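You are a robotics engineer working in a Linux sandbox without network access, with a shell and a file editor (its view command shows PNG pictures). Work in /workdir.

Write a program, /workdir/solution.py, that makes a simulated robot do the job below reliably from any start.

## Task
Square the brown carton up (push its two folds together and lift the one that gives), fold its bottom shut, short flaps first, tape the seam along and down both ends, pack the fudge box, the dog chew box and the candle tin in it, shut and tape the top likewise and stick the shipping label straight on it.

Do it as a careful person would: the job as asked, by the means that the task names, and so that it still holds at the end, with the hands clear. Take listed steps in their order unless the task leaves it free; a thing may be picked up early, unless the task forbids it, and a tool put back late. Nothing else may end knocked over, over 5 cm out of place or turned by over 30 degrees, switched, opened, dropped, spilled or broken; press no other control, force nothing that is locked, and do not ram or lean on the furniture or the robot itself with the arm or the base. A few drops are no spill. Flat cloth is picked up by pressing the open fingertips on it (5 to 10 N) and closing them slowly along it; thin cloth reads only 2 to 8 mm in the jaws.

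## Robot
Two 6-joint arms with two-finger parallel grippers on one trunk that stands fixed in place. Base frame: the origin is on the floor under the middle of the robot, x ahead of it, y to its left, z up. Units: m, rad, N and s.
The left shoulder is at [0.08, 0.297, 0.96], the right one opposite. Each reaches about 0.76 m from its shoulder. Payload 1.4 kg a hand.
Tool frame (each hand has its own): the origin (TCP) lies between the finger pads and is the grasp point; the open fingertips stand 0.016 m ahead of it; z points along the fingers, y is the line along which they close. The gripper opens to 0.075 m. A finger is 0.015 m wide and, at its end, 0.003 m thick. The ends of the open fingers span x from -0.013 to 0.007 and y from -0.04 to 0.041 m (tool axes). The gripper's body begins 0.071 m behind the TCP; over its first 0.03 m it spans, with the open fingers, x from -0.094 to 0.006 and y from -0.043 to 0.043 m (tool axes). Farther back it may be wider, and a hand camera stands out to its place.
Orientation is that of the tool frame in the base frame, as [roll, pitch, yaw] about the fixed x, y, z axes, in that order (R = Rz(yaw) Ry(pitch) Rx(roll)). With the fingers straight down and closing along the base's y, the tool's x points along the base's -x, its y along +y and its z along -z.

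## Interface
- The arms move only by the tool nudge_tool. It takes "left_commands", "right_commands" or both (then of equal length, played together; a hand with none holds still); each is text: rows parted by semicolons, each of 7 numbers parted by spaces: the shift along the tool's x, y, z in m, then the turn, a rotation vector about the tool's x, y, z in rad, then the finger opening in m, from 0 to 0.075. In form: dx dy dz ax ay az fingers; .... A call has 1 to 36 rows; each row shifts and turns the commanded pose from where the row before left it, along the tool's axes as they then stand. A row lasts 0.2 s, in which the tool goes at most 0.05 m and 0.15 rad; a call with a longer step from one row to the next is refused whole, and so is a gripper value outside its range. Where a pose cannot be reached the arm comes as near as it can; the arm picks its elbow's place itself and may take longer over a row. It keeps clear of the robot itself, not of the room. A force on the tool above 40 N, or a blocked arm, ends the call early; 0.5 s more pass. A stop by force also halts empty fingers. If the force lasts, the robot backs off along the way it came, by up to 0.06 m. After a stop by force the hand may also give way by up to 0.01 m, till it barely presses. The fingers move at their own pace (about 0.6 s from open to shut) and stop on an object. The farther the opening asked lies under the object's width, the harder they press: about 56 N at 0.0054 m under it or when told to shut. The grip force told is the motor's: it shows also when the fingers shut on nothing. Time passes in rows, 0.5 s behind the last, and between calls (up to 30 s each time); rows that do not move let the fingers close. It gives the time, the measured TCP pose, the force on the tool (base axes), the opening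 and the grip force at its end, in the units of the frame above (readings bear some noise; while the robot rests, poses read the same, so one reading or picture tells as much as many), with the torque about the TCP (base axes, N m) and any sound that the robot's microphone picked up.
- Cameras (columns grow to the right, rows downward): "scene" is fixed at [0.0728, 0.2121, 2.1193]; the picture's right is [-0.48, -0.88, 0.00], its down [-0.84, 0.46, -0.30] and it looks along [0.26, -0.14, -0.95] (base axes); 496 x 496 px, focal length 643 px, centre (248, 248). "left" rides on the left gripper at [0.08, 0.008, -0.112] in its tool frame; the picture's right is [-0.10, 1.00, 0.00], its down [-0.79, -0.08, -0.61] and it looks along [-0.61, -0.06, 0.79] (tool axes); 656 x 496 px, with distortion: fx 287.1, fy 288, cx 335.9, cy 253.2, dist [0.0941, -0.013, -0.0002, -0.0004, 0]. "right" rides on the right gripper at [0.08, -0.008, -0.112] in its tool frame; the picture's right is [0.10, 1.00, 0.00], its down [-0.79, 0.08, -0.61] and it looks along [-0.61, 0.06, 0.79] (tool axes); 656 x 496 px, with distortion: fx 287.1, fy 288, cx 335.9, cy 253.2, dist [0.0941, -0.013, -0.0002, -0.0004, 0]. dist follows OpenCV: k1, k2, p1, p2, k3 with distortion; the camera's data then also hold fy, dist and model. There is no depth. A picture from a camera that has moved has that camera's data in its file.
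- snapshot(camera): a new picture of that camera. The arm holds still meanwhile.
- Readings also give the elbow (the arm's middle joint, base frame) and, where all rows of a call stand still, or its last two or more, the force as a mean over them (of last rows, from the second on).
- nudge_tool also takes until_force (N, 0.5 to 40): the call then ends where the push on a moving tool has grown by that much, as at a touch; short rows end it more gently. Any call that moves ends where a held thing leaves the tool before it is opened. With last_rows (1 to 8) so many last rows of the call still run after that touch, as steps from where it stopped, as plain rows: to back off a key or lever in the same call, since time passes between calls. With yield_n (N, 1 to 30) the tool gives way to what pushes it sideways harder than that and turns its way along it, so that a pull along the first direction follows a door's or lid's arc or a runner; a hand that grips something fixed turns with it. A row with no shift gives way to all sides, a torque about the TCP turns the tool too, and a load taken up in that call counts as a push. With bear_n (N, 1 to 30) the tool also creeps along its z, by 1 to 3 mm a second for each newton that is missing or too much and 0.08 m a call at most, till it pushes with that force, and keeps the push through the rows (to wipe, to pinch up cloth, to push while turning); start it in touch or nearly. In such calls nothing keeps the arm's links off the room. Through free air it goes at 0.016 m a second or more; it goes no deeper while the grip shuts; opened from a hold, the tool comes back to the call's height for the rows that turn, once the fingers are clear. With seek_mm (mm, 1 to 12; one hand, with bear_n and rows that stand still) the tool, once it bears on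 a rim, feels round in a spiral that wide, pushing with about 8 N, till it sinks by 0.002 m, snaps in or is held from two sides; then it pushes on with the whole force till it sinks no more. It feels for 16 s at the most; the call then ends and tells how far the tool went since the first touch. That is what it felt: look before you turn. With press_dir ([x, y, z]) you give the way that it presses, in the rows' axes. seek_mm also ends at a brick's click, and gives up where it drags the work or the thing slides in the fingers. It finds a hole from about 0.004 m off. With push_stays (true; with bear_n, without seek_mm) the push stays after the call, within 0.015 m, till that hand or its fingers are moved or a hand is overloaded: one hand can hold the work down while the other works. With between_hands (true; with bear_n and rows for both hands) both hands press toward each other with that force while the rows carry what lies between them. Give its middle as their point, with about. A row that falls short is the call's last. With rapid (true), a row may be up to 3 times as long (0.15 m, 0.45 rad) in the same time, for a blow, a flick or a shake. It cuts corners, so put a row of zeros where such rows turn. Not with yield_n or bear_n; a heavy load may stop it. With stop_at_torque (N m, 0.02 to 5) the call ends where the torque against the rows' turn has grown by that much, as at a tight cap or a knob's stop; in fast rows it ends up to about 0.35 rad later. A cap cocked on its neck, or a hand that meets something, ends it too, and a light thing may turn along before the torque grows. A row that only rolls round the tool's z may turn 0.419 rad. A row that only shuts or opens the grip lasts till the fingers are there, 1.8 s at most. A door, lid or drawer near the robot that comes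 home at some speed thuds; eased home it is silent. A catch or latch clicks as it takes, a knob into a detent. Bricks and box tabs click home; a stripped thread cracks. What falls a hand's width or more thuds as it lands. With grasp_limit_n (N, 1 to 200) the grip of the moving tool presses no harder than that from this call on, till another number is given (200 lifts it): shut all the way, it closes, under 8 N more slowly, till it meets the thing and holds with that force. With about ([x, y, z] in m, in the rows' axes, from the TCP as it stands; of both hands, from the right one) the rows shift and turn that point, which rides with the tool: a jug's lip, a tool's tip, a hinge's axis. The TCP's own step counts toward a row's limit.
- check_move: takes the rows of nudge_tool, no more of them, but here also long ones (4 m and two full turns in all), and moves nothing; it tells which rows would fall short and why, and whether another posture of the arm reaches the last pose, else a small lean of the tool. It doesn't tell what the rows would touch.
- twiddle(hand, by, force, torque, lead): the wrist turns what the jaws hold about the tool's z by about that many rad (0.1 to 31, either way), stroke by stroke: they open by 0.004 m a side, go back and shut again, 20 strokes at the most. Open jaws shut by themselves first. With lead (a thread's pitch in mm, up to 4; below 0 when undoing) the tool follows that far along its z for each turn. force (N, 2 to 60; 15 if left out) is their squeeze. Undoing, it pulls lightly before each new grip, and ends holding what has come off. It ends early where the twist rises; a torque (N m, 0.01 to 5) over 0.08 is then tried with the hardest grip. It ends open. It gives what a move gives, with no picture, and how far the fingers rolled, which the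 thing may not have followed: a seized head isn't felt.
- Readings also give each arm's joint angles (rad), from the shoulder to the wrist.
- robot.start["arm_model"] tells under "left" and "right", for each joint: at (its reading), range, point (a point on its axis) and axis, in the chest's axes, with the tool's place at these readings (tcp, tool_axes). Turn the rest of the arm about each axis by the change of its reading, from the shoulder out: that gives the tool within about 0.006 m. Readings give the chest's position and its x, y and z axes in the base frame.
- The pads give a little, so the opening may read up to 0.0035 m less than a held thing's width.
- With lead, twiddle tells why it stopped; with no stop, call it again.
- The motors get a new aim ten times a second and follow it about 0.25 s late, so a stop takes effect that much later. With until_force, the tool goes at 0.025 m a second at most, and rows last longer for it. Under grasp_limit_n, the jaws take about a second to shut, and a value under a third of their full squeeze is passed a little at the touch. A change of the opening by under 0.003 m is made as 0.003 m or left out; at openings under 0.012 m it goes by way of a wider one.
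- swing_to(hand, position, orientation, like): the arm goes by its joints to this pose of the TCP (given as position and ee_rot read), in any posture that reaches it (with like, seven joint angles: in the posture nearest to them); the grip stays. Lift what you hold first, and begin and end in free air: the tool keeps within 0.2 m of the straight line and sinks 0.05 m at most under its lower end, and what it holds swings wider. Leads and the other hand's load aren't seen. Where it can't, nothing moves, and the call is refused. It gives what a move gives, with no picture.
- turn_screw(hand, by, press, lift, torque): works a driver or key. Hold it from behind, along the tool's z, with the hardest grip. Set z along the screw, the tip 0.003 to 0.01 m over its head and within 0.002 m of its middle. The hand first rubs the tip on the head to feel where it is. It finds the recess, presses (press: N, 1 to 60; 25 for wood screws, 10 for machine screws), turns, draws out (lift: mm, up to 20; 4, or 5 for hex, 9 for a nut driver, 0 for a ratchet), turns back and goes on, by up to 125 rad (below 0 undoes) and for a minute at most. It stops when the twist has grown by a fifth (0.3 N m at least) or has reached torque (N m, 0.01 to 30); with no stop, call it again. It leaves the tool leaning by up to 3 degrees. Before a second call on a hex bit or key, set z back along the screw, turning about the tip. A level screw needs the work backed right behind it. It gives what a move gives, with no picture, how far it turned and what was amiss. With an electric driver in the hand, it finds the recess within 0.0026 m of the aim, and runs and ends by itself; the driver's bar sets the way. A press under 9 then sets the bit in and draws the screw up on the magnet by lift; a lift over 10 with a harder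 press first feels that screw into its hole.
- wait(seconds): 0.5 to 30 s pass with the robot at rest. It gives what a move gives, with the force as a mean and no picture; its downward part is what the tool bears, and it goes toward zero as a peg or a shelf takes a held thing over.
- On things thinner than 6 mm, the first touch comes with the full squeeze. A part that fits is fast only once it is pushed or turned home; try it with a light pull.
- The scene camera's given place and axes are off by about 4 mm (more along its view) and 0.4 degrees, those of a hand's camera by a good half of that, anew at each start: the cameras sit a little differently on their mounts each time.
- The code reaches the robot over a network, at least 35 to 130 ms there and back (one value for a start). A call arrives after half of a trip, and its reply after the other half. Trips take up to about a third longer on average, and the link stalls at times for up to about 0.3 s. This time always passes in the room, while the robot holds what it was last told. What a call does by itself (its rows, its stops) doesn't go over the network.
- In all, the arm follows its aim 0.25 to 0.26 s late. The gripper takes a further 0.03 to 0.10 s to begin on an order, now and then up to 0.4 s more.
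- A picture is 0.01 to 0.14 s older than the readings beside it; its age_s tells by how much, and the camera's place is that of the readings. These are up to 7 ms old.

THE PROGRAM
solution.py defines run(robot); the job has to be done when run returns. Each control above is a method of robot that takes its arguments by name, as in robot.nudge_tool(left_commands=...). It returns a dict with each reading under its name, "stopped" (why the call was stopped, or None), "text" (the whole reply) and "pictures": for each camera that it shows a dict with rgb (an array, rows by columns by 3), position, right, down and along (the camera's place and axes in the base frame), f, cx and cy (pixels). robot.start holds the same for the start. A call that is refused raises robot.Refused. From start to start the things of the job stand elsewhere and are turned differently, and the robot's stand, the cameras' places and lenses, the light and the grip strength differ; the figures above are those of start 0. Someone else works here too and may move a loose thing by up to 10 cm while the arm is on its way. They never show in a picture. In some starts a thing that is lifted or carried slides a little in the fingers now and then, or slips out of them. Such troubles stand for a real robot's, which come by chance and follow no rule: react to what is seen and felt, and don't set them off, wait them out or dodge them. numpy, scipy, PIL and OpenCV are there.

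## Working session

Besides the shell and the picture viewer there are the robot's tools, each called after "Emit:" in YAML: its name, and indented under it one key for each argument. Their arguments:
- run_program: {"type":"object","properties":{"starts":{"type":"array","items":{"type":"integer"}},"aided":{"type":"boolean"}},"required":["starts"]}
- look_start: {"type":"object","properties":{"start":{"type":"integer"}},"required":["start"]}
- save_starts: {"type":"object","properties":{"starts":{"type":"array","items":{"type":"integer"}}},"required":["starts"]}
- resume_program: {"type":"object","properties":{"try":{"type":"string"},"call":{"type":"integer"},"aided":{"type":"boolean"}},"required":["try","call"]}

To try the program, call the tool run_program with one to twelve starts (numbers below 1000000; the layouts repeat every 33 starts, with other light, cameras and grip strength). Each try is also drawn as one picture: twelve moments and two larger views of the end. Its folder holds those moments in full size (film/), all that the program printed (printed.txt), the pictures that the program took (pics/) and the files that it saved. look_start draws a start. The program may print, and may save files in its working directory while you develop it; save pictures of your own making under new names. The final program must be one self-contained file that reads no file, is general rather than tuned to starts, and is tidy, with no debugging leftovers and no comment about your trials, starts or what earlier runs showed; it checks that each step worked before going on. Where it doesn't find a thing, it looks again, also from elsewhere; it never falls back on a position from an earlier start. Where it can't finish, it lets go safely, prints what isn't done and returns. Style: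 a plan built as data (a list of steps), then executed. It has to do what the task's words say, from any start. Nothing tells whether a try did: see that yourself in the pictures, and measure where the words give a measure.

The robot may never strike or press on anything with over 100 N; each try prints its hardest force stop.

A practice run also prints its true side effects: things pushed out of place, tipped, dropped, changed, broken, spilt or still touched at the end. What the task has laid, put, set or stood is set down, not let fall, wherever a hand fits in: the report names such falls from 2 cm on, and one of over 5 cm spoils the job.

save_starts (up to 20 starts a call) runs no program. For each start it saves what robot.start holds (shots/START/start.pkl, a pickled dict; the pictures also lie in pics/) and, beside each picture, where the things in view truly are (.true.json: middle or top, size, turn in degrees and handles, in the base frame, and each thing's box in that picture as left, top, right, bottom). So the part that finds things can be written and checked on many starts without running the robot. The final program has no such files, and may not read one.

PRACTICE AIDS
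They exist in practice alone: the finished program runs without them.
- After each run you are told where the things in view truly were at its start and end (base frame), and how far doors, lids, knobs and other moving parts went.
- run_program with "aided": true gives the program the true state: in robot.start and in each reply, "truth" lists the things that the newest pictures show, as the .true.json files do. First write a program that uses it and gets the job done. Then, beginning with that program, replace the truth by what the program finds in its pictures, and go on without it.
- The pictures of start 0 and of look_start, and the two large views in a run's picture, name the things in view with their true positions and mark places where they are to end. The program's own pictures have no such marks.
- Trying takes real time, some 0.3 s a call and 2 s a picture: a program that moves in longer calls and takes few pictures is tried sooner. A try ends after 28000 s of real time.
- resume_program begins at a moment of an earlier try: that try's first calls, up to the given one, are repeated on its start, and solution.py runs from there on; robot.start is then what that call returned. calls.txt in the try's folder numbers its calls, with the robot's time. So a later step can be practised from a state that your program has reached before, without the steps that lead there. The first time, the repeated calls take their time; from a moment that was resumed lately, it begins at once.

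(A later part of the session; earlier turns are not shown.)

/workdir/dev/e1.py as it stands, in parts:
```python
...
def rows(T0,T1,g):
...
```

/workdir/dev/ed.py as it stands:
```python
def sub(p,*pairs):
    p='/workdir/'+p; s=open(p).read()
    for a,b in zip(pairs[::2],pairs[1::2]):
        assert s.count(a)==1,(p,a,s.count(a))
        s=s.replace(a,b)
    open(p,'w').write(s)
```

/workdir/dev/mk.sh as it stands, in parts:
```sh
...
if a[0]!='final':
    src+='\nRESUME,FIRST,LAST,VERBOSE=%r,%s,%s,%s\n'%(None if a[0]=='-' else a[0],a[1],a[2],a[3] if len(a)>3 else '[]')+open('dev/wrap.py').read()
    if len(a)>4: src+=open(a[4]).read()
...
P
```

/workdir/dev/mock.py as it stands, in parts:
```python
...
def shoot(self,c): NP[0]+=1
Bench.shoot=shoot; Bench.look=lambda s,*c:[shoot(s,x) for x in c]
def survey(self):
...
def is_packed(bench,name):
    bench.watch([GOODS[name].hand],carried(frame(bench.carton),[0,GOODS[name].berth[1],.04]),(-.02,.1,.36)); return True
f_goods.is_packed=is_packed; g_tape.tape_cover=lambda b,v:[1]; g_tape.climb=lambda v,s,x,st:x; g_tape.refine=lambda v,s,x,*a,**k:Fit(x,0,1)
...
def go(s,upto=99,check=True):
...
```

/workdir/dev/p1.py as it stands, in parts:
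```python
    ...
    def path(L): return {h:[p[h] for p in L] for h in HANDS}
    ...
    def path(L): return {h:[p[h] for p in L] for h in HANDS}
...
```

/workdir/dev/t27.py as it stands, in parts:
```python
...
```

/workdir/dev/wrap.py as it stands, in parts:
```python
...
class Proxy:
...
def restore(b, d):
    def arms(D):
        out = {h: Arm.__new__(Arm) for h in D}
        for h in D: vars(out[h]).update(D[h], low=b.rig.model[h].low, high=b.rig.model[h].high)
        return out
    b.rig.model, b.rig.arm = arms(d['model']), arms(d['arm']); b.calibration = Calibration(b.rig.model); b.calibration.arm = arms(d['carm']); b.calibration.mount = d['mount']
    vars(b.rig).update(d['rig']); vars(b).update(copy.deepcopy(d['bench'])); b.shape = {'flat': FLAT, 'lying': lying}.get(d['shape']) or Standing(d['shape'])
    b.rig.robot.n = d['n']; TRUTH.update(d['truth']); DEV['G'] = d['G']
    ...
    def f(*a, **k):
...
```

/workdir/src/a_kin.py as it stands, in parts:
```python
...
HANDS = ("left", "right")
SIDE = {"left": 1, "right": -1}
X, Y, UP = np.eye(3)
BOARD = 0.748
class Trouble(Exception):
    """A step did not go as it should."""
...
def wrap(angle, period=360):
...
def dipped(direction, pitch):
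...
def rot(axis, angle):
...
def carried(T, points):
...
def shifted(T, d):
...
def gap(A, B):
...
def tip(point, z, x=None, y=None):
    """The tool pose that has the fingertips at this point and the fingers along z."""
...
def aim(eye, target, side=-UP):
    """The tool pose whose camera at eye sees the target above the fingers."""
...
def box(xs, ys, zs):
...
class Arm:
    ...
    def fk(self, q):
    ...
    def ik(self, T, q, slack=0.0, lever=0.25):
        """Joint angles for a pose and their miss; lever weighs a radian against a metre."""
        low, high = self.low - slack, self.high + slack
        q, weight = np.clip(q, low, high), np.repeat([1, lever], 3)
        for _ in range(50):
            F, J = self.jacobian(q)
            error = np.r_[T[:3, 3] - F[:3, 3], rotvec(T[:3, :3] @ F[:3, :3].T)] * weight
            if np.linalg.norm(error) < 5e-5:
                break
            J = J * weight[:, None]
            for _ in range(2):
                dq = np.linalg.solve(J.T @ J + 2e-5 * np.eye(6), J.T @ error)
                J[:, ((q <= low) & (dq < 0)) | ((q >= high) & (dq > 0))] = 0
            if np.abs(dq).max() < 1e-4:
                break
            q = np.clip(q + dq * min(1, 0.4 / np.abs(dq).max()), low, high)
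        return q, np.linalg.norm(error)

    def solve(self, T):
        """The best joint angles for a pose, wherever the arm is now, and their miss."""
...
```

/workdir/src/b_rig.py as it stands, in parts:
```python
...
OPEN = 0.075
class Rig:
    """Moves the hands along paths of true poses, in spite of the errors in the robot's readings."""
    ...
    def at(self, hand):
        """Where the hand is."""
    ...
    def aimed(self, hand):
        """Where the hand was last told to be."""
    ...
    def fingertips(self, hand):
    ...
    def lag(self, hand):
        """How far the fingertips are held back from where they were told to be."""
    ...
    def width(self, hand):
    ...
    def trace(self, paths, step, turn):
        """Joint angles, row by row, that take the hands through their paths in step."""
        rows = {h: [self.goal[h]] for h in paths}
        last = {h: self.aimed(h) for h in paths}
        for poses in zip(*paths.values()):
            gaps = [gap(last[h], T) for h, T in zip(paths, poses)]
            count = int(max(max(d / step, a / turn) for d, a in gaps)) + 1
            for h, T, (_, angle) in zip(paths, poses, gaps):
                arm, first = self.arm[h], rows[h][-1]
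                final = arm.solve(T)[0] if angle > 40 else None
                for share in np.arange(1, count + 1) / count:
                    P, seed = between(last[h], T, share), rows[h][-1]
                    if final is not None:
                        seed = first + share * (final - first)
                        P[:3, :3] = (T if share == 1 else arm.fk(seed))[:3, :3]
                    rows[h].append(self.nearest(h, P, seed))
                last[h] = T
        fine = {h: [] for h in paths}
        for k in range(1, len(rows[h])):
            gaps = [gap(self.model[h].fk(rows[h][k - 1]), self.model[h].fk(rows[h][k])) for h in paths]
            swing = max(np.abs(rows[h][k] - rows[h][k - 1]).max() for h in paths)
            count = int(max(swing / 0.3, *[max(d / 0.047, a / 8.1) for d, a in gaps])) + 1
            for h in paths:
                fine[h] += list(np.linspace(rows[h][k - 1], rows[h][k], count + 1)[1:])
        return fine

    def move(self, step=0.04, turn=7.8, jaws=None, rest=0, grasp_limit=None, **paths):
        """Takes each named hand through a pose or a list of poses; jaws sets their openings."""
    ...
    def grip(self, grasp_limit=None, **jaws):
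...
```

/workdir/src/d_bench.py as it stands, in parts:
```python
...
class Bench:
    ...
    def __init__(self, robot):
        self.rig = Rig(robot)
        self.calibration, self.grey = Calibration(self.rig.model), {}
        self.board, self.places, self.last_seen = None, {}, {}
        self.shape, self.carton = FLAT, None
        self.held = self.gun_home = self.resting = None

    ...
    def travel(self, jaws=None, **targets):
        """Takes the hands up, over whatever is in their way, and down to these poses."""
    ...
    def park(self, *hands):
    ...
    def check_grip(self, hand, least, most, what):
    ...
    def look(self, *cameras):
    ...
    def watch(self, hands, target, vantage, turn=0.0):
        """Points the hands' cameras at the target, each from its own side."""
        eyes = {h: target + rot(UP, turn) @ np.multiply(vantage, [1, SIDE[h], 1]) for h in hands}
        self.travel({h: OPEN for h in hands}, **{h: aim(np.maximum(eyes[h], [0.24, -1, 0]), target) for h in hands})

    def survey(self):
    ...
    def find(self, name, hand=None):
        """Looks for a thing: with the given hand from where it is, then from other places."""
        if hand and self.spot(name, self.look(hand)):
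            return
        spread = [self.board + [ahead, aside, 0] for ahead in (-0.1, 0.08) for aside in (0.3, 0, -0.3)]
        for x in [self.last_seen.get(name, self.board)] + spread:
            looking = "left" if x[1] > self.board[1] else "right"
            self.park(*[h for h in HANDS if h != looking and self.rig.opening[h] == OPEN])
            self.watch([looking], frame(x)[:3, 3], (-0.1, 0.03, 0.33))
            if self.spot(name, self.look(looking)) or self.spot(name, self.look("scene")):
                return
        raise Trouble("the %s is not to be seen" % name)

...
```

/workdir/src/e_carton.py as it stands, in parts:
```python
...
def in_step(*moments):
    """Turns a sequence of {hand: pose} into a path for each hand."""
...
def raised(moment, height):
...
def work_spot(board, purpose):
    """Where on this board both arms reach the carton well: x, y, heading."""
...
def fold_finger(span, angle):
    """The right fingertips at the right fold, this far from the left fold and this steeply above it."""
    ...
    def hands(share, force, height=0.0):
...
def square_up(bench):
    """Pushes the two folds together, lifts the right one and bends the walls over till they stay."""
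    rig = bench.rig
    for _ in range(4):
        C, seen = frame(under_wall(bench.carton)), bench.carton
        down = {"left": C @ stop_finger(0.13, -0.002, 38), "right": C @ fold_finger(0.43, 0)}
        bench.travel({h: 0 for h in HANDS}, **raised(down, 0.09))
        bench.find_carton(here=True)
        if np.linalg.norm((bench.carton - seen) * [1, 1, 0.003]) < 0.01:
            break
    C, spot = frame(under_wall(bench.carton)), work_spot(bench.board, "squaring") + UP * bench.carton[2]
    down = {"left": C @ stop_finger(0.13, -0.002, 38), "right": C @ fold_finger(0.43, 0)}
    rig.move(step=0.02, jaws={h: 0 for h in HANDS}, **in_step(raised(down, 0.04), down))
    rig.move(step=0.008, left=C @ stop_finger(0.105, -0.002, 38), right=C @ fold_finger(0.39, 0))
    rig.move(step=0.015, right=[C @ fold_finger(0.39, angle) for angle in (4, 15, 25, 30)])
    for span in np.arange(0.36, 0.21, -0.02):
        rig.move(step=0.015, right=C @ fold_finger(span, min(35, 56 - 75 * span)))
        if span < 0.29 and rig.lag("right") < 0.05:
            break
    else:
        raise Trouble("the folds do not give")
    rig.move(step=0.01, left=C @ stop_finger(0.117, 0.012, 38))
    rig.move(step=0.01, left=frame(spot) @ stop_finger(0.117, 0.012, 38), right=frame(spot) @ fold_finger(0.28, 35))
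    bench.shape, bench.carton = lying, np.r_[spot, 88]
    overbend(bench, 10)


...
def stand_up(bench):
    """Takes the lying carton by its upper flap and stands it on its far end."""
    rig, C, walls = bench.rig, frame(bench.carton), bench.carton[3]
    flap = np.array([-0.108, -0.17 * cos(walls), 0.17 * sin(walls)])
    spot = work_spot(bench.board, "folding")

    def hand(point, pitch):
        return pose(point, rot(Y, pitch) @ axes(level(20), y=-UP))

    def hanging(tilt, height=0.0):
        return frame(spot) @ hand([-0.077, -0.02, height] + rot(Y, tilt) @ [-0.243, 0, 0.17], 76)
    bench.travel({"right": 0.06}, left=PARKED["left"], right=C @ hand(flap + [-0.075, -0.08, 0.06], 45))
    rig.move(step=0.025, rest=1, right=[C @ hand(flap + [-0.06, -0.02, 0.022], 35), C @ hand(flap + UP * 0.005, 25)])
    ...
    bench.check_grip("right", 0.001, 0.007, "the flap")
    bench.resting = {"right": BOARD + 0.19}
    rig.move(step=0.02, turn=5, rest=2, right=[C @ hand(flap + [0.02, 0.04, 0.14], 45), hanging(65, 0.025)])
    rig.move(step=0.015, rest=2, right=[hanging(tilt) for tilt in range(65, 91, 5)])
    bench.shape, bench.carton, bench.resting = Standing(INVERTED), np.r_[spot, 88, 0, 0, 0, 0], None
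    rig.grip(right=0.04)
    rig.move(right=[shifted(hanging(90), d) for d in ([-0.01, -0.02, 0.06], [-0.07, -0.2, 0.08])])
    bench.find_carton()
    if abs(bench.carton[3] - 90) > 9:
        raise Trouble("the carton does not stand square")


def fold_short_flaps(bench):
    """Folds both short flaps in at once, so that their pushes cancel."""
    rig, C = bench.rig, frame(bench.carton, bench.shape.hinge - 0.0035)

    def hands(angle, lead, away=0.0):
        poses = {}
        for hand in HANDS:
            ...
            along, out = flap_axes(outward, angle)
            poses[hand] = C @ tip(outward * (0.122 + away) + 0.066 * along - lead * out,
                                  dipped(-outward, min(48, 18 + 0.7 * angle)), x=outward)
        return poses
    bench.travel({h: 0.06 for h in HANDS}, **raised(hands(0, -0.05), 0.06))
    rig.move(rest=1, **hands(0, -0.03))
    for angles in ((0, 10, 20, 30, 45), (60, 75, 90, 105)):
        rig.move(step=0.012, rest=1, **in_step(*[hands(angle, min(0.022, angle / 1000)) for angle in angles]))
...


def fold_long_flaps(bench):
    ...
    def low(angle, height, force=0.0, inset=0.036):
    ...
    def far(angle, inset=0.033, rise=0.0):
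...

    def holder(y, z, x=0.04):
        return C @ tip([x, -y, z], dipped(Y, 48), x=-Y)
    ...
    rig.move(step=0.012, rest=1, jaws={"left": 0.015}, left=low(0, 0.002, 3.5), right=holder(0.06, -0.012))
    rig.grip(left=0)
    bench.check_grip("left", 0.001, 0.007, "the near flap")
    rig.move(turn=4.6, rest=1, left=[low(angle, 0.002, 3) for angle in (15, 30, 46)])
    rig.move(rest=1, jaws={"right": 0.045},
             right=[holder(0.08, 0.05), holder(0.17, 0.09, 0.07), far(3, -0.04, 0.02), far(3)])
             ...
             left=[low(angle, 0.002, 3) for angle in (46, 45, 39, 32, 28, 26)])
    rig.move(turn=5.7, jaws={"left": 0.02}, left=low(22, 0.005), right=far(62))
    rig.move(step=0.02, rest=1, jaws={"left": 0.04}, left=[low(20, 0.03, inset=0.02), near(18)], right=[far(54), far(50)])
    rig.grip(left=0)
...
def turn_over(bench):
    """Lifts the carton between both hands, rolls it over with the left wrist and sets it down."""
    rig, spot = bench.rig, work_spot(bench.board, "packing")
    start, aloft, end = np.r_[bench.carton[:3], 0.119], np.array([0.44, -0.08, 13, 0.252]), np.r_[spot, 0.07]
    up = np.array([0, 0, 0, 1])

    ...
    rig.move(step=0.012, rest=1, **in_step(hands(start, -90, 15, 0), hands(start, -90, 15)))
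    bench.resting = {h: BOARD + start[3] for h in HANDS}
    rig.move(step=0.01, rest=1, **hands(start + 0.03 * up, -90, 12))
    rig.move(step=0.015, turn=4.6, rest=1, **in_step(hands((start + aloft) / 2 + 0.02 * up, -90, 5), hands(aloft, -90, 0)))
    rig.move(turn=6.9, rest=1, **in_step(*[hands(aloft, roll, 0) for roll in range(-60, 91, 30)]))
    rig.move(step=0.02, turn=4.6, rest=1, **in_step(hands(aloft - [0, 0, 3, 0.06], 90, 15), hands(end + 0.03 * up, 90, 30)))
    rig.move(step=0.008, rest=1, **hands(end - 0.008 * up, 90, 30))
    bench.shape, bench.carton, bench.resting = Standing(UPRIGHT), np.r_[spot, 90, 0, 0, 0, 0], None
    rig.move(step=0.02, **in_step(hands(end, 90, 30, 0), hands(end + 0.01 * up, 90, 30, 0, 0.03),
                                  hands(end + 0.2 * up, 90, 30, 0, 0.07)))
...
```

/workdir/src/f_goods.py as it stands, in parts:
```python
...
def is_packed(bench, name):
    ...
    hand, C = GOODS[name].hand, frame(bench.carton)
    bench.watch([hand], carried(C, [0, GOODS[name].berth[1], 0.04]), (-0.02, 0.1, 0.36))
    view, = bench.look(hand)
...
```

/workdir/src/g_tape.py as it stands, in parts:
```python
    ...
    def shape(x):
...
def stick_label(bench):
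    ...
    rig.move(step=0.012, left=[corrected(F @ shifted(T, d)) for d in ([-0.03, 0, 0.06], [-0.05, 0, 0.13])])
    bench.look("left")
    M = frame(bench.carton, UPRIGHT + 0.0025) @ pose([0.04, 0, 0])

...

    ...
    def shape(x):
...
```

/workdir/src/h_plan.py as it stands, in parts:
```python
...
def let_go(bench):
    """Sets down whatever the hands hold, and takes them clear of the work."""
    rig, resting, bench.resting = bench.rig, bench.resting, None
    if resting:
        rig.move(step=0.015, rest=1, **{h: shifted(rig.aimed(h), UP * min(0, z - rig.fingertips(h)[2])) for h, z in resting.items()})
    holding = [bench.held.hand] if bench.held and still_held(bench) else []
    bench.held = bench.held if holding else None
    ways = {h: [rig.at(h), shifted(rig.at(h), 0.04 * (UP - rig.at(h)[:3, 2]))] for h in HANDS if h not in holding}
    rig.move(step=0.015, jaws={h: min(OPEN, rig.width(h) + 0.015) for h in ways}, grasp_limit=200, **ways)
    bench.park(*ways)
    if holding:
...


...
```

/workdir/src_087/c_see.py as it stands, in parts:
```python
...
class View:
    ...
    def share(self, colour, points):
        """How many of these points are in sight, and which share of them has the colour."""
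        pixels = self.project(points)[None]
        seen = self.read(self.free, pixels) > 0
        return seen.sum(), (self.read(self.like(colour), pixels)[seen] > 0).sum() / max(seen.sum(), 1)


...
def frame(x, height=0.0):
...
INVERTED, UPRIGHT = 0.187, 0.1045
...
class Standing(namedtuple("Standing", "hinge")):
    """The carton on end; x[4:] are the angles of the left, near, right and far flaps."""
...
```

View /workdir/v/a.png

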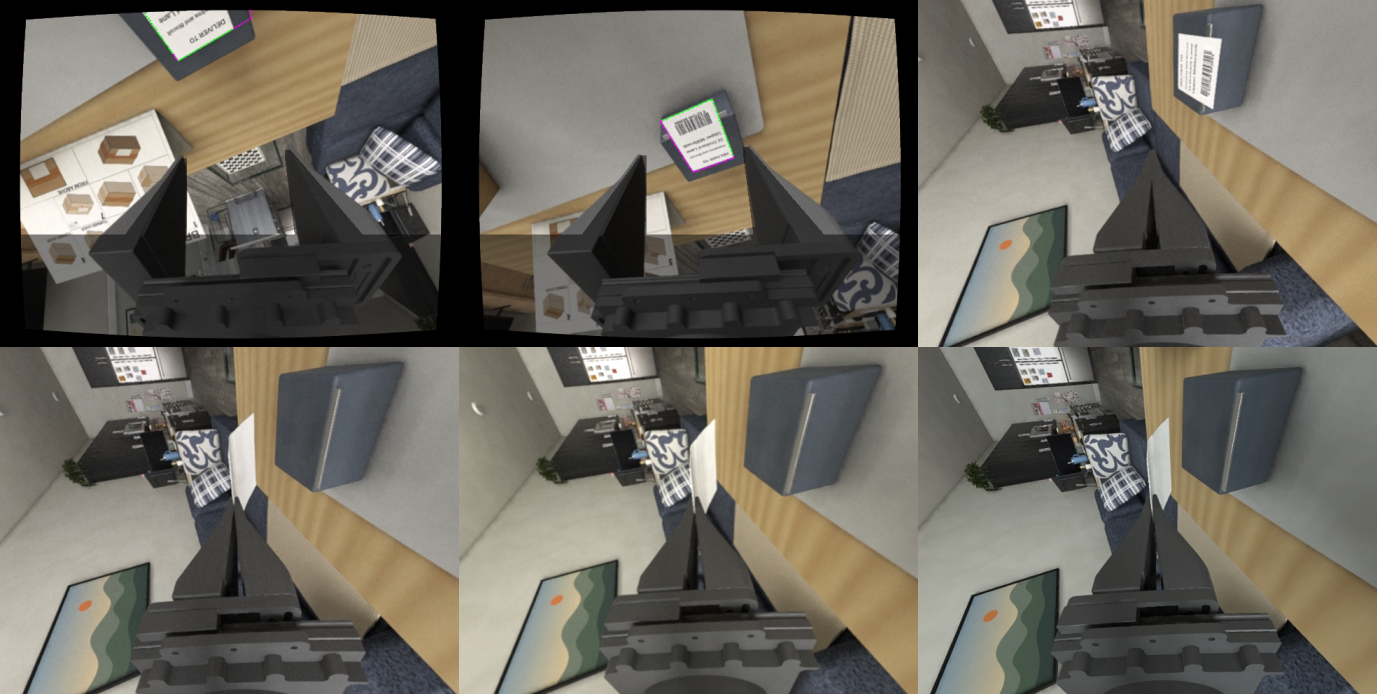

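```bash
cd /workdir; cp -r src src_093; python3 - <<'P'
import sys; sys.path.insert(0,'dev')
from ed import sub
sub('src/b_rig.py','''        fine = {h: [] for h in paths}
        for k in range(1, len(rows[h])):
            gaps = [gap(self.model[h].fk(rows[h][k - 1]), self.model[h].fk(rows[h][k])) for h in paths]
            swing = max(np.abs(rows[h][k] - rows[h][k - 1]).max() for h in paths)
            count = int(max(swing / 0.3, *[max(d / 0.047, a / 8.1) for d, a in gaps])) + 1
            for h in paths:
                fine[h] += list(np.linspace(rows[h][k - 1], rows[h][k], count + 1)[1:])
        return fine
''','''        k = 1
        while k < len(rows[h]):
            if any(self.too_far(h, *rows[h][k - 1:k + 1]) for h in paths):
                for h in paths:
                    rows[h].insert(k, (rows[h][k - 1] + rows[h][k]) / 2)
            else:
                k += 1
        return {h: rows[h][1:] for h in paths}

    def too_far(self, hand, first, second):
        """Whether the step between two sets of joint angles is too long for one row."""
        distance, angle = gap(self.model[hand].fk(first), self.model[hand].fk(second))
        return distance > 0.048 or angle > 8.3 or np.abs(second - first).max() > 0.3
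''')
sub('src/d_bench.py','''        eyes = {h: target + rot(UP, turn) @ np.multiply(vantage, [1, SIDE[h], 1]) for h in hands}
        self.travel({h: OPEN for h in hands}, **{h: aim(np.maximum(eyes[h], [0.24, -1, 0]), target) for h in hands})
''','''        eyes = {h: target + rot(UP, turn) @ np.multiply(vantage, [1, SIDE[h], 1]) for h in hands}
        self.travel({h: OPEN for h in hands}, **{h: aim(np.clip(eyes[h], [0.24, -0.55, 0], [0.38, 0.55, 2]), target) for h in hands})
''','''self.held = self.gun_home = self.resting = None''','''self.held = self.gun_home = None
        self.way_back = {}''')
sub('src/e_carton.py','''        rig.move(step=0.015, right=C @ fold_finger(span, min(35, 56 - 75 * span)))''','''        rig.move(step=0.025, right=C @ fold_finger(span, min(35, 56 - 75 * span)))''',
'''    rig = bench.rig
    for _ in range(4):
        C, seen''','''    rig = bench.rig
    if bench.shape is lying:
        return
    for _ in range(4):
        C, seen''',
'''    rig, C, walls = bench.rig, frame(bench.carton), bench.carton[3]
    flap =''','''    if bench.shape is not lying:
        return
    rig, C, walls = bench.rig, frame(bench.carton), bench.carton[3]
    flap =''',
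'''    bench.resting = {"right": BOARD + 0.19}
''','''    bench.way_back = {"right": C @ hand(flap + [0.01, 0.01, 0.04], 25)}
''',
'''    rig.move(step=0.015, rest=2, right=[hanging(tilt) for tilt in range(65, 91, 5)])
    bench.shape, bench.carton, bench.resting = Standing(INVERTED), np.r_[spot, 88, 0, 0, 0, 0], None
''','''    bench.shape, bench.carton, bench.way_back = Standing(INVERTED), np.r_[spot, 88, 0, 0, 0, 0], {"right": hanging(90)}
    rig.move(step=0.015, rest=2, right=[hanging(tilt) for tilt in range(65, 91, 5)])
    bench.way_back = {}
''',
'''    if abs(bench.carton[3] - 90) > 9:
        raise Trouble("the carton does not stand square")
''','',
'''    """Folds both short flaps in at once, so that their pushes cancel."""''','''    """Folds both short flaps in at once, each with one finger's pad, so that their pushes cancel."""''',
'''            poses[hand] = C @ tip(outward * (0.122 + away) + 0.066 * along - lead * out,
                                  dipped(-outward, min(48, 18 + 0.7 * angle)), x=outward)
        return poses
    bench.travel({h: 0.06 for h in HANDS}, **raised(hands(0, -0.05), 0.06))
    rig.move(rest=1, **hands(0, -0.03))
''','''            pad = outward * (0.122 + away) + 0.066 * along - lead * out - 0.015 * X
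            poses[hand] = C @ tip(pad + 0.0225 * dipped(-outward, 52 - 90), dipped(-outward, 52), x=-X)
        return poses
    bench.travel({h: 0.045 for h in HANDS}, **raised(hands(0, -0.035), 0.05))
    rig.move(rest=1, **hands(0, -0.018))
''',
'''    def holder(y, z, x=0.04):''','''    def holder(y, z, x=0.028):''',
'''    rig.grip(left=0)
    bench.check_grip("left", 0.001, 0.007, "the near flap")
    rig.move(turn=4.6, rest=1, left=[low(angle, 0.002, 3) for angle in (15, 30, 46)])
''','''    if max(rig.fingertips(hand)[2] for hand in HANDS) > C[2, 3] + 0.016:
        raise Trouble("the short flaps do not go down")
    rig.grip(left=0)
    bench.check_grip("left", 0.001, 0.007, "the near flap")
    bench.way_back = {"left": low(5, 0.002)}
    rig.move(turn=4.6, rest=1, left=[low(angle, 0.002, 3) for angle in (15, 30, 46)])
    if rig.lag("left") > 0.035:
        raise Trouble("the near flap jams")
''',
'''    rig.move(turn=5.7, jaws={"left": 0.02}, left=low(22, 0.005), right=far(62))
''','''    bench.way_back = {}
    rig.move(turn=5.7, jaws={"left": 0.02}, left=low(22, 0.005), right=far(62))
''',
'''    bench.resting = {h: BOARD + start[3] for h in HANDS}
''','''    bench.way_back = hands(start, -90, 15)
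''',
'''    rig.move(step=0.02, turn=4.6, rest=1, **in_step(hands(aloft - [0, 0, 3, 0.06], 90, 15), hands(end + 0.03 * up, 90, 30)))
    rig.move(step=0.008, rest=1, **hands(end - 0.008 * up, 90, 30))
    bench.shape, bench.carton, bench.resting = Standing(UPRIGHT), np.r_[spot, 90, 0, 0, 0, 0], None
''','''    bench.shape, bench.carton, bench.way_back = Standing(UPRIGHT), np.r_[spot, 90, 0, 0, 0, 0], hands(end, 90, 30)
    rig.move(step=0.02, turn=4.6, rest=1, **in_step(hands(aloft - [0, 0, 3, 0.06], 90, 15), hands(end + 0.03 * up, 90, 30)))
    rig.move(step=0.008, rest=1, **hands(end - 0.008 * up, 90, 30))
    bench.way_back = {}
''',
'''    rig, spot = bench.rig, work_spot(bench.board, "packing")
''','''    if bench.shape.hinge == UPRIGHT:
        return
    rig, spot = bench.rig, work_spot(bench.board, "packing")
''')
sub('src/h_plan.py','''    rig, resting, bench.resting = bench.rig, bench.resting, None
    if resting:
        rig.move(step=0.015, rest=1, **{h: shifted(rig.aimed(h), UP * min(0, z - rig.fingertips(h)[2])) for h, z in resting.items()})
''','''    rig, way_back, bench.way_back = bench.rig, bench.way_back, {}
    if way_back:
        rig.move(step=0.015, turn=5, rest=1, **way_back)
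''','''    rig.move(step=0.015, jaws={h: min(OPEN, rig.width(h) + 0.015) for h in ways}, grasp_limit=200, **ways)
''','''    rig.move(jaws={h: min(OPEN, max(0.035, rig.width(h) + 0.012)) for h in ways}, grasp_limit=200, **{h: rig.at(h) for h in ways})
    rig.move(step=0.015, **ways)
''','''    ways = {h: [rig.at(h), shifted(rig.at(h), 0.04 * (UP - rig.at(h)[:3, 2]))] for h in HANDS if h not in holding}''','''    ways = {h: shifted(rig.at(h), 0.04 * (UP - rig.at(h)[:3, 2])) for h in HANDS if h not in holding}''')
sub('src/g_tape.py','''    bench.look("left")
''','''    view, = bench.look("left")
    if view.share("white", carried(F, box(np.linspace(-0.05, 0.05, 11), np.linspace(-0.03, 0.03, 7), [0]))) > 0.4:
        raise Trouble("the label stays on its feeder")
''')
sub('src/c_see.py','''        """How many of these points are in sight, and which share of them has the colour."""''','''        """The share of these points, as far as they are in sight, that has the colour."""''','''        return seen.sum(), (self.read''','''        return (self.read''')
sub('dev/wrap.py',"vars(b).update(copy.deepcopy(d['bench']));","vars(b).update(copy.deepcopy(d['bench'])); b.way_back = {};")
P
sed -i 's/Bench.look=lambda s,\*c:\[shoot(s,x) for x in c\]/class NV:\n    def share(s,*a): return 0\nBench.look=lambda s,*c:[shoot(s,x) or NV() for x in c]/; s/^Bench.shoot=shoot; class NV:/Bench.shoot=shoot\nclass NV:/' dev/mock.py; cd dev; grep -n -A3 "Bench.shoot=shoot" mock.py; nproc; timeout 550 python3 mock.py "[9,10]"
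```

```text
68:Bench.shoot=shoot
69-class NV:
70-    def share(s,*a): return 0
71-Bench.look=lambda s,*c:[shoot(s,x) or NV() for x in c]
2
9 b [499  30] calls 302 rows 2965 pics 91 t12 ['fud 78', 'dog 109', 'can 75', 'tap 44', 'tap 44'] square_up: r short 4, r lean 10 | fold_short_flaps: r lean 8 | fold_long_flaps: r lean 7 | press_long_flaps: r short 7, r lean 29 | slide: l short 5, l lean 30, r lean 11 | pack: l-carton 1 | pack.watch: l lean 57, r lean 49 | stick_label.watch: r lean 38 | stick_label: arms 0
10 b [550 -40] calls 280 rows 2775 pics 85 t10 ['tap 9', 'tap 9'] square_up: r short 15, r lean 9 | fold_short_flaps: r lean 10 | fold_long_flaps: r lean 10 | press_long_flaps: r lean 7 | slide: l lean 11, r lean 12 | pack: l-carton 2 | pack.watch: l lean 64, r lean 25
```

```bash
cd /workdir/dev; cat > t55.py <<'P'
import mock
from mock import *
old=Rig.trace
def tr(self,paths,step,turn):
    out=old(self,paths,step,turn)
    for h in paths:
        d,a=gap(self.arm[h].fk(out[h][-1]),paths[h][-1])
        if (d>.004 or a>12) : print(STEP[0],h,'d%d a%d'%(d*1000,a),(paths[h][-1][:3,3]*1000).astype(int),np.round(paths[h][-1][:3,2]*100).astype(int),np.degrees(out[h][-1]).astype(int))
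    return out
Rig.trace=tr
for s in eval(sys.argv[1]): go(s,99,False)
P
python3 t55.py "[9,10]" | cut -c1-150
```

```text
square_up.tr right d4 a10 [473 -37 931] [ 15   4 -99] [30 61 21 85 89 19]
press_long_flaps.tr right d7 a29 [ 504 -115 1074] [  1  65 -76] [ 16  45  20  85  63 -36]
slide.tr left d5 a30 [ 532  128 1014] [-14 -68 -72] [ 12  53  20  85  55 -51]
slide.tr right d0 a13 [ 397 -335 1082] [  7  47 -88] [-12   7  74  85  62 -88]
pack.tr left d9 a57 [ 408  -94 1039] [   1   -4 -100] [ 51  49  20  85  85 -71]
pack.tr left d9 a57 [ 408  -94 1039] [   1   -4 -100] [ 51  49  20  85  85 -71]
pack.tr right d44 a49 [ 399  -16 1038] [   1    3 -100] [41 47 20 85 96  6]
stick_label.tr right d6 a38 [469  22 975] [ 11   3 -99] [ 37  56  20  85 100  58]
9 b [499  30] calls 302 rows 2965 pics 91 t9 ['fud 78', 'dog 109', 'can 75', 'tap 44', 'tap 44'] square_up.tr: r short 4, r lean 10 | stand_up.tr: r l
square_up.tr right d15 a7 [ 522 -173  956] [ 15   5 -99] [14 58 21 85 93 18]
square_up.tr right d6 a7 [ 522 -150  936] [ 15   6 -99] [16 61 21 85 87  9]
slide.tr right d0 a12 [ 524 -305 1014] [ -1  69 -72] [-10  38  48  85  46 -95]
pack.tr left d10 a64 [ 415  -92 1040] [   2   -5 -100] [ 50  49  20  85  82 -75]
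pack.tr left d10 a64 [ 415  -92 1040] [   2   -5 -100] [ 50  49  20  85  82 -75]
pack.tr right d41 a25 [ 406  -18 1039] [   1    4 -100] [ 38  47  20  85  82 -21]
10 b [550 -40] calls 280 rows 2775 pics 85 t6 ['tap 9', 'tap 9'] square_up.tr: r short 15, r lean 9 | stand_up.tr: r lean 9 | fold_short_flaps.tr: r l
```

```bash
cd /workdir; python3 - <<'P'
import sys; sys.path.insert(0,'dev')
from ed import sub
sub('src/a_kin.py','''            for _ in range(2):
                dq = np.linalg.solve(J.T @ J + 2e-5 * np.eye(6), J.T @ error)
                J[:, ((q <= low) & (dq < 0)) | ((q >= high) & (dq > 0))] = 0
''','''            dq = J.T @ error
            for _ in range(2):
                J[:, ((q <= low) & (dq < 0)) | ((q >= high) & (dq > 0))] = 0
                dq = np.linalg.solve(J.T @ J + 2e-5 * np.eye(6), J.T @ error)
''')
P
cd dev; python3 t55.py "[9,10,14]" | cut -c1-150
```

```text
slide.tr right d0 a13 [ 397 -335 1082] [  7  47 -88] [-12   7  74  85  62 -88]
pack.tr left d0 a29 [ 408  -94 1039] [   1   -4 -100] [ 50  50  21  77  89 -21]
pack.tr left d0 a29 [ 408  -94 1039] [   1   -4 -100] [ 50  50  21  77  89 -21]
pack.tr right d0 a14 [ 399  -16 1038] [   1    3 -100] [ 43  37  39  85  89 -34]
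stick_label.tr right d0 a16 [469  22 975] [ 11   3 -99] [37 56 21 80 92 23]
9 b [499  30] calls 301 rows 2897 pics 91 t9 ['fud 78', 'dog 109', 'can 75', 'tap 44', 'tap 44'] square_up.tr: r lean 7 | stand_up.tr: r lean 9 | fold
slide.tr right d0 a12 [ 524 -305 1014] [ -1  69 -72] [-10  38  48  85  46 -95]
pack.tr left d0 a29 [ 415  -92 1040] [   2   -5 -100] [ 49  50  20  76  89 -17]
pack.tr left d0 a29 [ 415  -92 1040] [   2   -5 -100] [ 49  50  20  76  89 -17]
pack.tr right d0 a15 [ 406  -18 1039] [   1    4 -100] [ 41  38  37  85  89 -30]
10 b [550 -40] calls 280 rows 2729 pics 85 t7 ['tap 9', 'tap 9'] square_up.tr: r lean 7 | stand_up.tr: r lean 9 | fold_short_flaps.tr: r lean 10 | fol
slide.tr right d0 a13 [ 397 -335 1082] [  7  47 -88] [-12   7  74  85  62 -88]
pack.tr left d0 a29 [ 408  -94 1039] [   1   -4 -100] [ 50  50  21  77  89 -21]
pack.tr left d0 a29 [ 408  -94 1039] [   1   -4 -100] [ 50  50  21  77  89 -21]
pack.tr right d0 a14 [ 399  -16 1038] [   1    3 -100] [ 43  37  39  85  89 -34]
14 b [ 450 -140] calls 295 rows 2816 pics 89 t8 ['dog 87', 'can 28', 'tap 9', 'tap 9'] square_up.tr: r lean 11 | stand_up.tr: r lean 9 | fold_short_fl
```

```bash
cd /workdir; sed -i 's/(-0.02, 0.1, 0.36))/(-0.04, 0.1, 0.32))/' src/f_goods.py; sed -i 's/(-.02,.1,.36)/(-.04,.1,.32)/' dev/mock.py; cd dev; (timeout 560 python3 mock.py "range(0,33,2)" > /tmp/m0.txt &  timeout 560 python3 mock.py "range(1,33,2)" > /tmp/m1.txt; wait); cat /tmp/m0.txt /tmp/m1.txt | sed 's/calls.*t[0-9]* \[/[/; s/[a-z_.]*: [lr] lean [0-9] | //g; s/[a-z_.]*: [lr] lean 1[0-3] | //g; s/[lr] lean [0-9],//g' | cut -c1-250
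```

```text
0 b [500 -64] ['dog 93', 'tap 9', 'tap 9'] slide: l lean 10, r lean 11 | pack: l-carton 1 | pack.watch: l lean 22
2 b [450 -40] ['can 66', 'drag', 'tap 9', 'tap 9'] slide: l lean 10, r lean 11 | pack: l-carton 1 | pack.watch: l lean 22
4 b [453 -33] ['dog 46', 'tap 9', 'tap 9'] slide: l lean 10, r lean 11 | pack: l-carton 0 | pack.watch: l lean 22
6 b [ 493 -130] ['fud 78', 'dog 87', 'tap 9', 'tap 9'] slide: l lean 10, r lean 11 | pack: l-carton 1 | pack.watch: l lean 22
8 b [ 447 -142] ['fud 77', 'tap 9', 'tap 9'] slide: l lean 10, r lean 11 | pack: l-carton 1 | pack.watch: l lean 22
10 b [550 -40] ['tap 9', 'tap 9'] slide: l lean 11, r lean 12 | pack: l-carton 2 | pack.watch: l lean 23
12 b [ 550 -168] ['fud 70', 'dog 25', 'tap 9', 'tap 9'] slide: l lean 11, r lean 12 | pack: l-carton 2 | pack.watch: l lean 23
14 b [ 450 -140] ['dog 87', 'can 28', 'tap 9', 'tap 9'] slide: l lean 10, r lean 11 | pack: l-carton 1 | pack.watch: l lean 22
16 b [399 -52] ['dog 158', 'tap 9', 'tap 9'] slide:  r lean 10 | pack: l-carton 1 | pack.watch: l lean 22 | stick_label:  arms 21
18 b [454   0] ['dog 65', 'can 35', 'tap 26', 'tap 26'] slide: l lean 10, r lean 11 | pack: l-carton 1 | pack.watch: l lean 22 | stick_label: arms 12
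20 b [ 450 -140] ['dog 21', 'tap 9', 'tap 9'] slide: l lean 10, r lean 11 | pack: l-carton 1 | pack.watch: l lean 22
22 b [ 506 -148] ['dog 60', 'tap 9', 'tap 9'] slide: l lean 10, r lean 11 | pack: l-carton 1 | pack.watch: l lean 22
24 b [453 -41] ['can 351', 'drag', 'tap 9', 'tap 9'] slide: l lean 10, r lean 11 | pack: l-carton 1 | pack.watch: l lean 22
26 b [447 -94] ['dog 47', 'can 35', 'drag', 'tap 9', 'tap 9'] slide: l lean 10, r lean 11 | pack: l-carton 1 | pack.watch: l lean 22
28 b [500 -39] ['dog 77', 'tap 9', 'tap 9'] slide: l lean 10, r lean 11 | pack: l-carton 1 | pack.watch: l lean 22
30 b [457  -3] ['dog 96', 'can 34', 'tap 25', 'tap 25'] slide: l lean 10, r lean 11 | pack: l-carton 1 | pack.watch: l lean 22 | stick_label: arms 14
32 b [546 -41] ['dog 36', 'tap 9', 'tap 9'] slide: l lean 11, r lean 12 | pack: l-carton 1 | pack.watch: l lean 23
1 b [500  10] ['can 86', 'drag', 'tap 26', 'tap 26'] slide: l lean 10, r lean 11 | pack: l-carton 1 | pack.watch: l lean 22 | stick_label: arms 13
3 b [403 -75] ['dog 64', 'tap 9', 'tap 9'] slide:  r lean 11 | pack: l-carton 1 | pack.watch: l lean 22 | stick_label: l lean 7
5 b [404 -28] ['dog 99', 'tap 11', 'tap 11'] slide:  r lean 11 | pack: l-carton 1 | pack.watch: l lean 22 | stick_label:  arms 11
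7 b [550 -40] ['dog 21', 'can 39', 'tap 9', 'tap 9'] slide: l lean 11, r lean 12 | pack: l-carton 2 | pack.watch: l lean 23
9 b [499  30] ['fud 78', 'dog 109', 'can 75', 'tap 44', 'tap 44'] slide: l lean 10, r lean 11 | pack: l-carton 1 | pack.watch: l lean 22 | stick_label.watch: r lean 16 | stick_label: arms 4
11 b [450 -90] ['dog 34', 'tap 9', 'tap 9'] slide: l lean 10, r lean 11 | pack: l-carton 1 | pack.watch: l lean 22
13 b [495 -16] ['dog 88', 'can 34', 'tap 9', 'tap 9'] slide: l lean 10, r lean 11 | pack: l-carton 1 | pack.watch: l lean 22 | stick_label: arms 29
15 b [ 548 -145] ['dog 50', 'tap 9', 'tap 9'] slide: l lean 11, r lean 12 | pack: l-carton 2 | pack.watch: l lean 23
17 b [450 -90] ['dog 103', 'tap 9', 'tap 9'] slide: l lean 10, r lean 11 | pack: l-carton 1 | pack.watch: l lean 22
19 b [550 -40] ['dog 38', 'can 96', 'tap 9', 'tap 9'] slide: l lean 11, r lean 12 | pack: l-carton 2 | pack.watch: l lean 23
21 b [ 500 -190] ['fud 113', 'dog 11', 'tap 9', 'tap 9'] slide: l lean 10, r lean 11 | pack: l-carton 1 | pack.watch: l lean 22
23 b [500  10] ['can 84', 'tap 26', 'tap 26'] slide: l lean 10, r lean 11 | pack: l-carton 1 | pack.watch: l lean 22 | stick_label: arms 13
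25 b [ 450 -140] ['tap 9', 'tap 9'] slide: l lean 10, r lean 11 | pack: l-carton 1 | pack.watch: l lean 22
27 b [ 453 -172] ['dog 101', 'tap 9', 'tap 9'] slide: l lean 10, r lean 11 | pack: l-carton 1 | pack.watch: l lean 22
29 b [456 -24] ['fud 124', 'dog 51', 'tap 9', 'tap 9'] slide: l lean 10, r lean 11 | pack: l-carton 1 | pack.watch: l lean 22
31 b [ 449 -168] ['dog 30', 'can 36', 'drag', 'tap 9', 'tap 9'] slide: l lean 10, r lean 11 | pack: l-carton 1 | pack.watch: l lean 22
```

```bash
cd /workdir/dev; cat > t55.py <<'P'
import mock,inspect
from mock import *
old=mock.rep
def rep2(kind,val):
    if kind=='arms': print(round(-val),[(f.function,f.lineno) for f in inspect.stack(0)[2:7]], (mock.B.rig.aimed('left')[:3,3]*1000).astype(int),(mock.B.rig.aimed('right')[:3,3]*1000).astype(int))
    old(kind,val)
mock.rep=rep2
go(9)
P
python3 t55.py | cut -c1-220
```

```text
21 [('move', 108), ('stick_label', 154), ('go', 96), ('<module>', 8)] [482 380 954] [468  22 975]
4 [('move', 108), ('stick_label', 154), ('go', 96), ('<module>', 8)] [482 380 954] [468  22 975]
24 [('move', 108), ('stick_label', 154), ('go', 96), ('<module>', 8)] [482 380 954] [468  22 975]
24 [('move', 108), ('settle', 135), ('stick_label', 155), ('go', 96), ('<module>', 8)] [421 -55 937] [468  22 975]
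9 b [499  30] calls 301 rows 2896 pics 91 t13 ['fud 78', 'dog 109', 'can 75', 'tap 44', 'tap 44'] square_up: r lean 5 | fold_short_flaps: r lean 8 | fold_long_flaps: r lean 7 | press_long_flaps: r lean 7 | slide: l lean 
```

```bash
cd /workdir; python3 - <<'P'
import sys; sys.path.insert(0,'dev')
from ed import sub
sub('src/d_bench.py','''self.spot(name, self.look("scene")):
                return
''','''self.spot(name, self.look("scene")):
                return self.park(looking) if looking != hand else None
''')
P
cd dev; cat > t55.py <<'P'
import mock,inspect
from mock import *
old=Rig.trace
def tr(self,paths,step,turn):
    out=old(self,paths,step,turn)
    if len(paths)==1:
        for h in paths: R.append('%d/%d/%d'%tuple(np.degrees(out[h][-1][[2,3,5]])))
    return out
Rig.trace=tr
for s in (5,10,12,9,31):
    R=[]; go(s,1,False); print(' '.join(R))
P
python3 t55.py | cut -c1-220
```

```text
5 b [404 -28] calls 15 rows 192 pics 14 t0 [] 
135/63/56 81/74/101 102/57/74 98/49/55 81/77/17 114/48/-62 90/78/-33 129/71/46 80/78/98 102/61/70 97/55/48 81/81/12 120/50/-65 90/78/-33
10 b [550 -40] calls 15 rows 183 pics 14 t0 [] 
129/36/83 60/69/101 88/50/68 80/44/60 60/77/19 110/35/-73 90/78/-33 120/51/67 58/75/96 89/55/62 78/52/52 59/81/12 118/35/-79 90/78/-33
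12 b [ 550 -168] calls 15 rows 195 pics 14 t0 [] 
141/4/114 62/58/110 87/41/78 81/31/74 59/70/29 97/36/-66 90/78/-33 105/66/50 51/82/88 89/60/52 72/62/41 58/85/2 130/33/-92 90/78/-33
9 b [499  30] calls 15 rows 186 pics 14 t0 [] 
124/57/61 66/75/97 93/57/65 85/52/51 68/80/12 119/40/-74 90/78/-33 130/47/73 68/71/100 93/53/70 87/46/58 68/77/18 113/40/-70 90/78/-33
31 b [ 449 -168] calls 15 rows 190 pics 14 t0 [] 
140/24/97 70/63/107 93/46/77 88/36/68 68/71/25 104/39/-65 90/78/-33 114/69/47 63/81/92 94/61/59 82/60/43 67/85/5 127/41/-82 90/78/-33
```

```bash
cd /workdir; python3 - <<'P'
import sys; sys.path.insert(0,'dev')
from ed import sub
sub('src/d_bench.py','''                return self.park(looking) if looking != hand else None
''','''                if looking != hand:
                    self.park(looking)
                return
''')
P
dev/mk.sh - 0 99 "['all']"
```

```text
1826 lines
```

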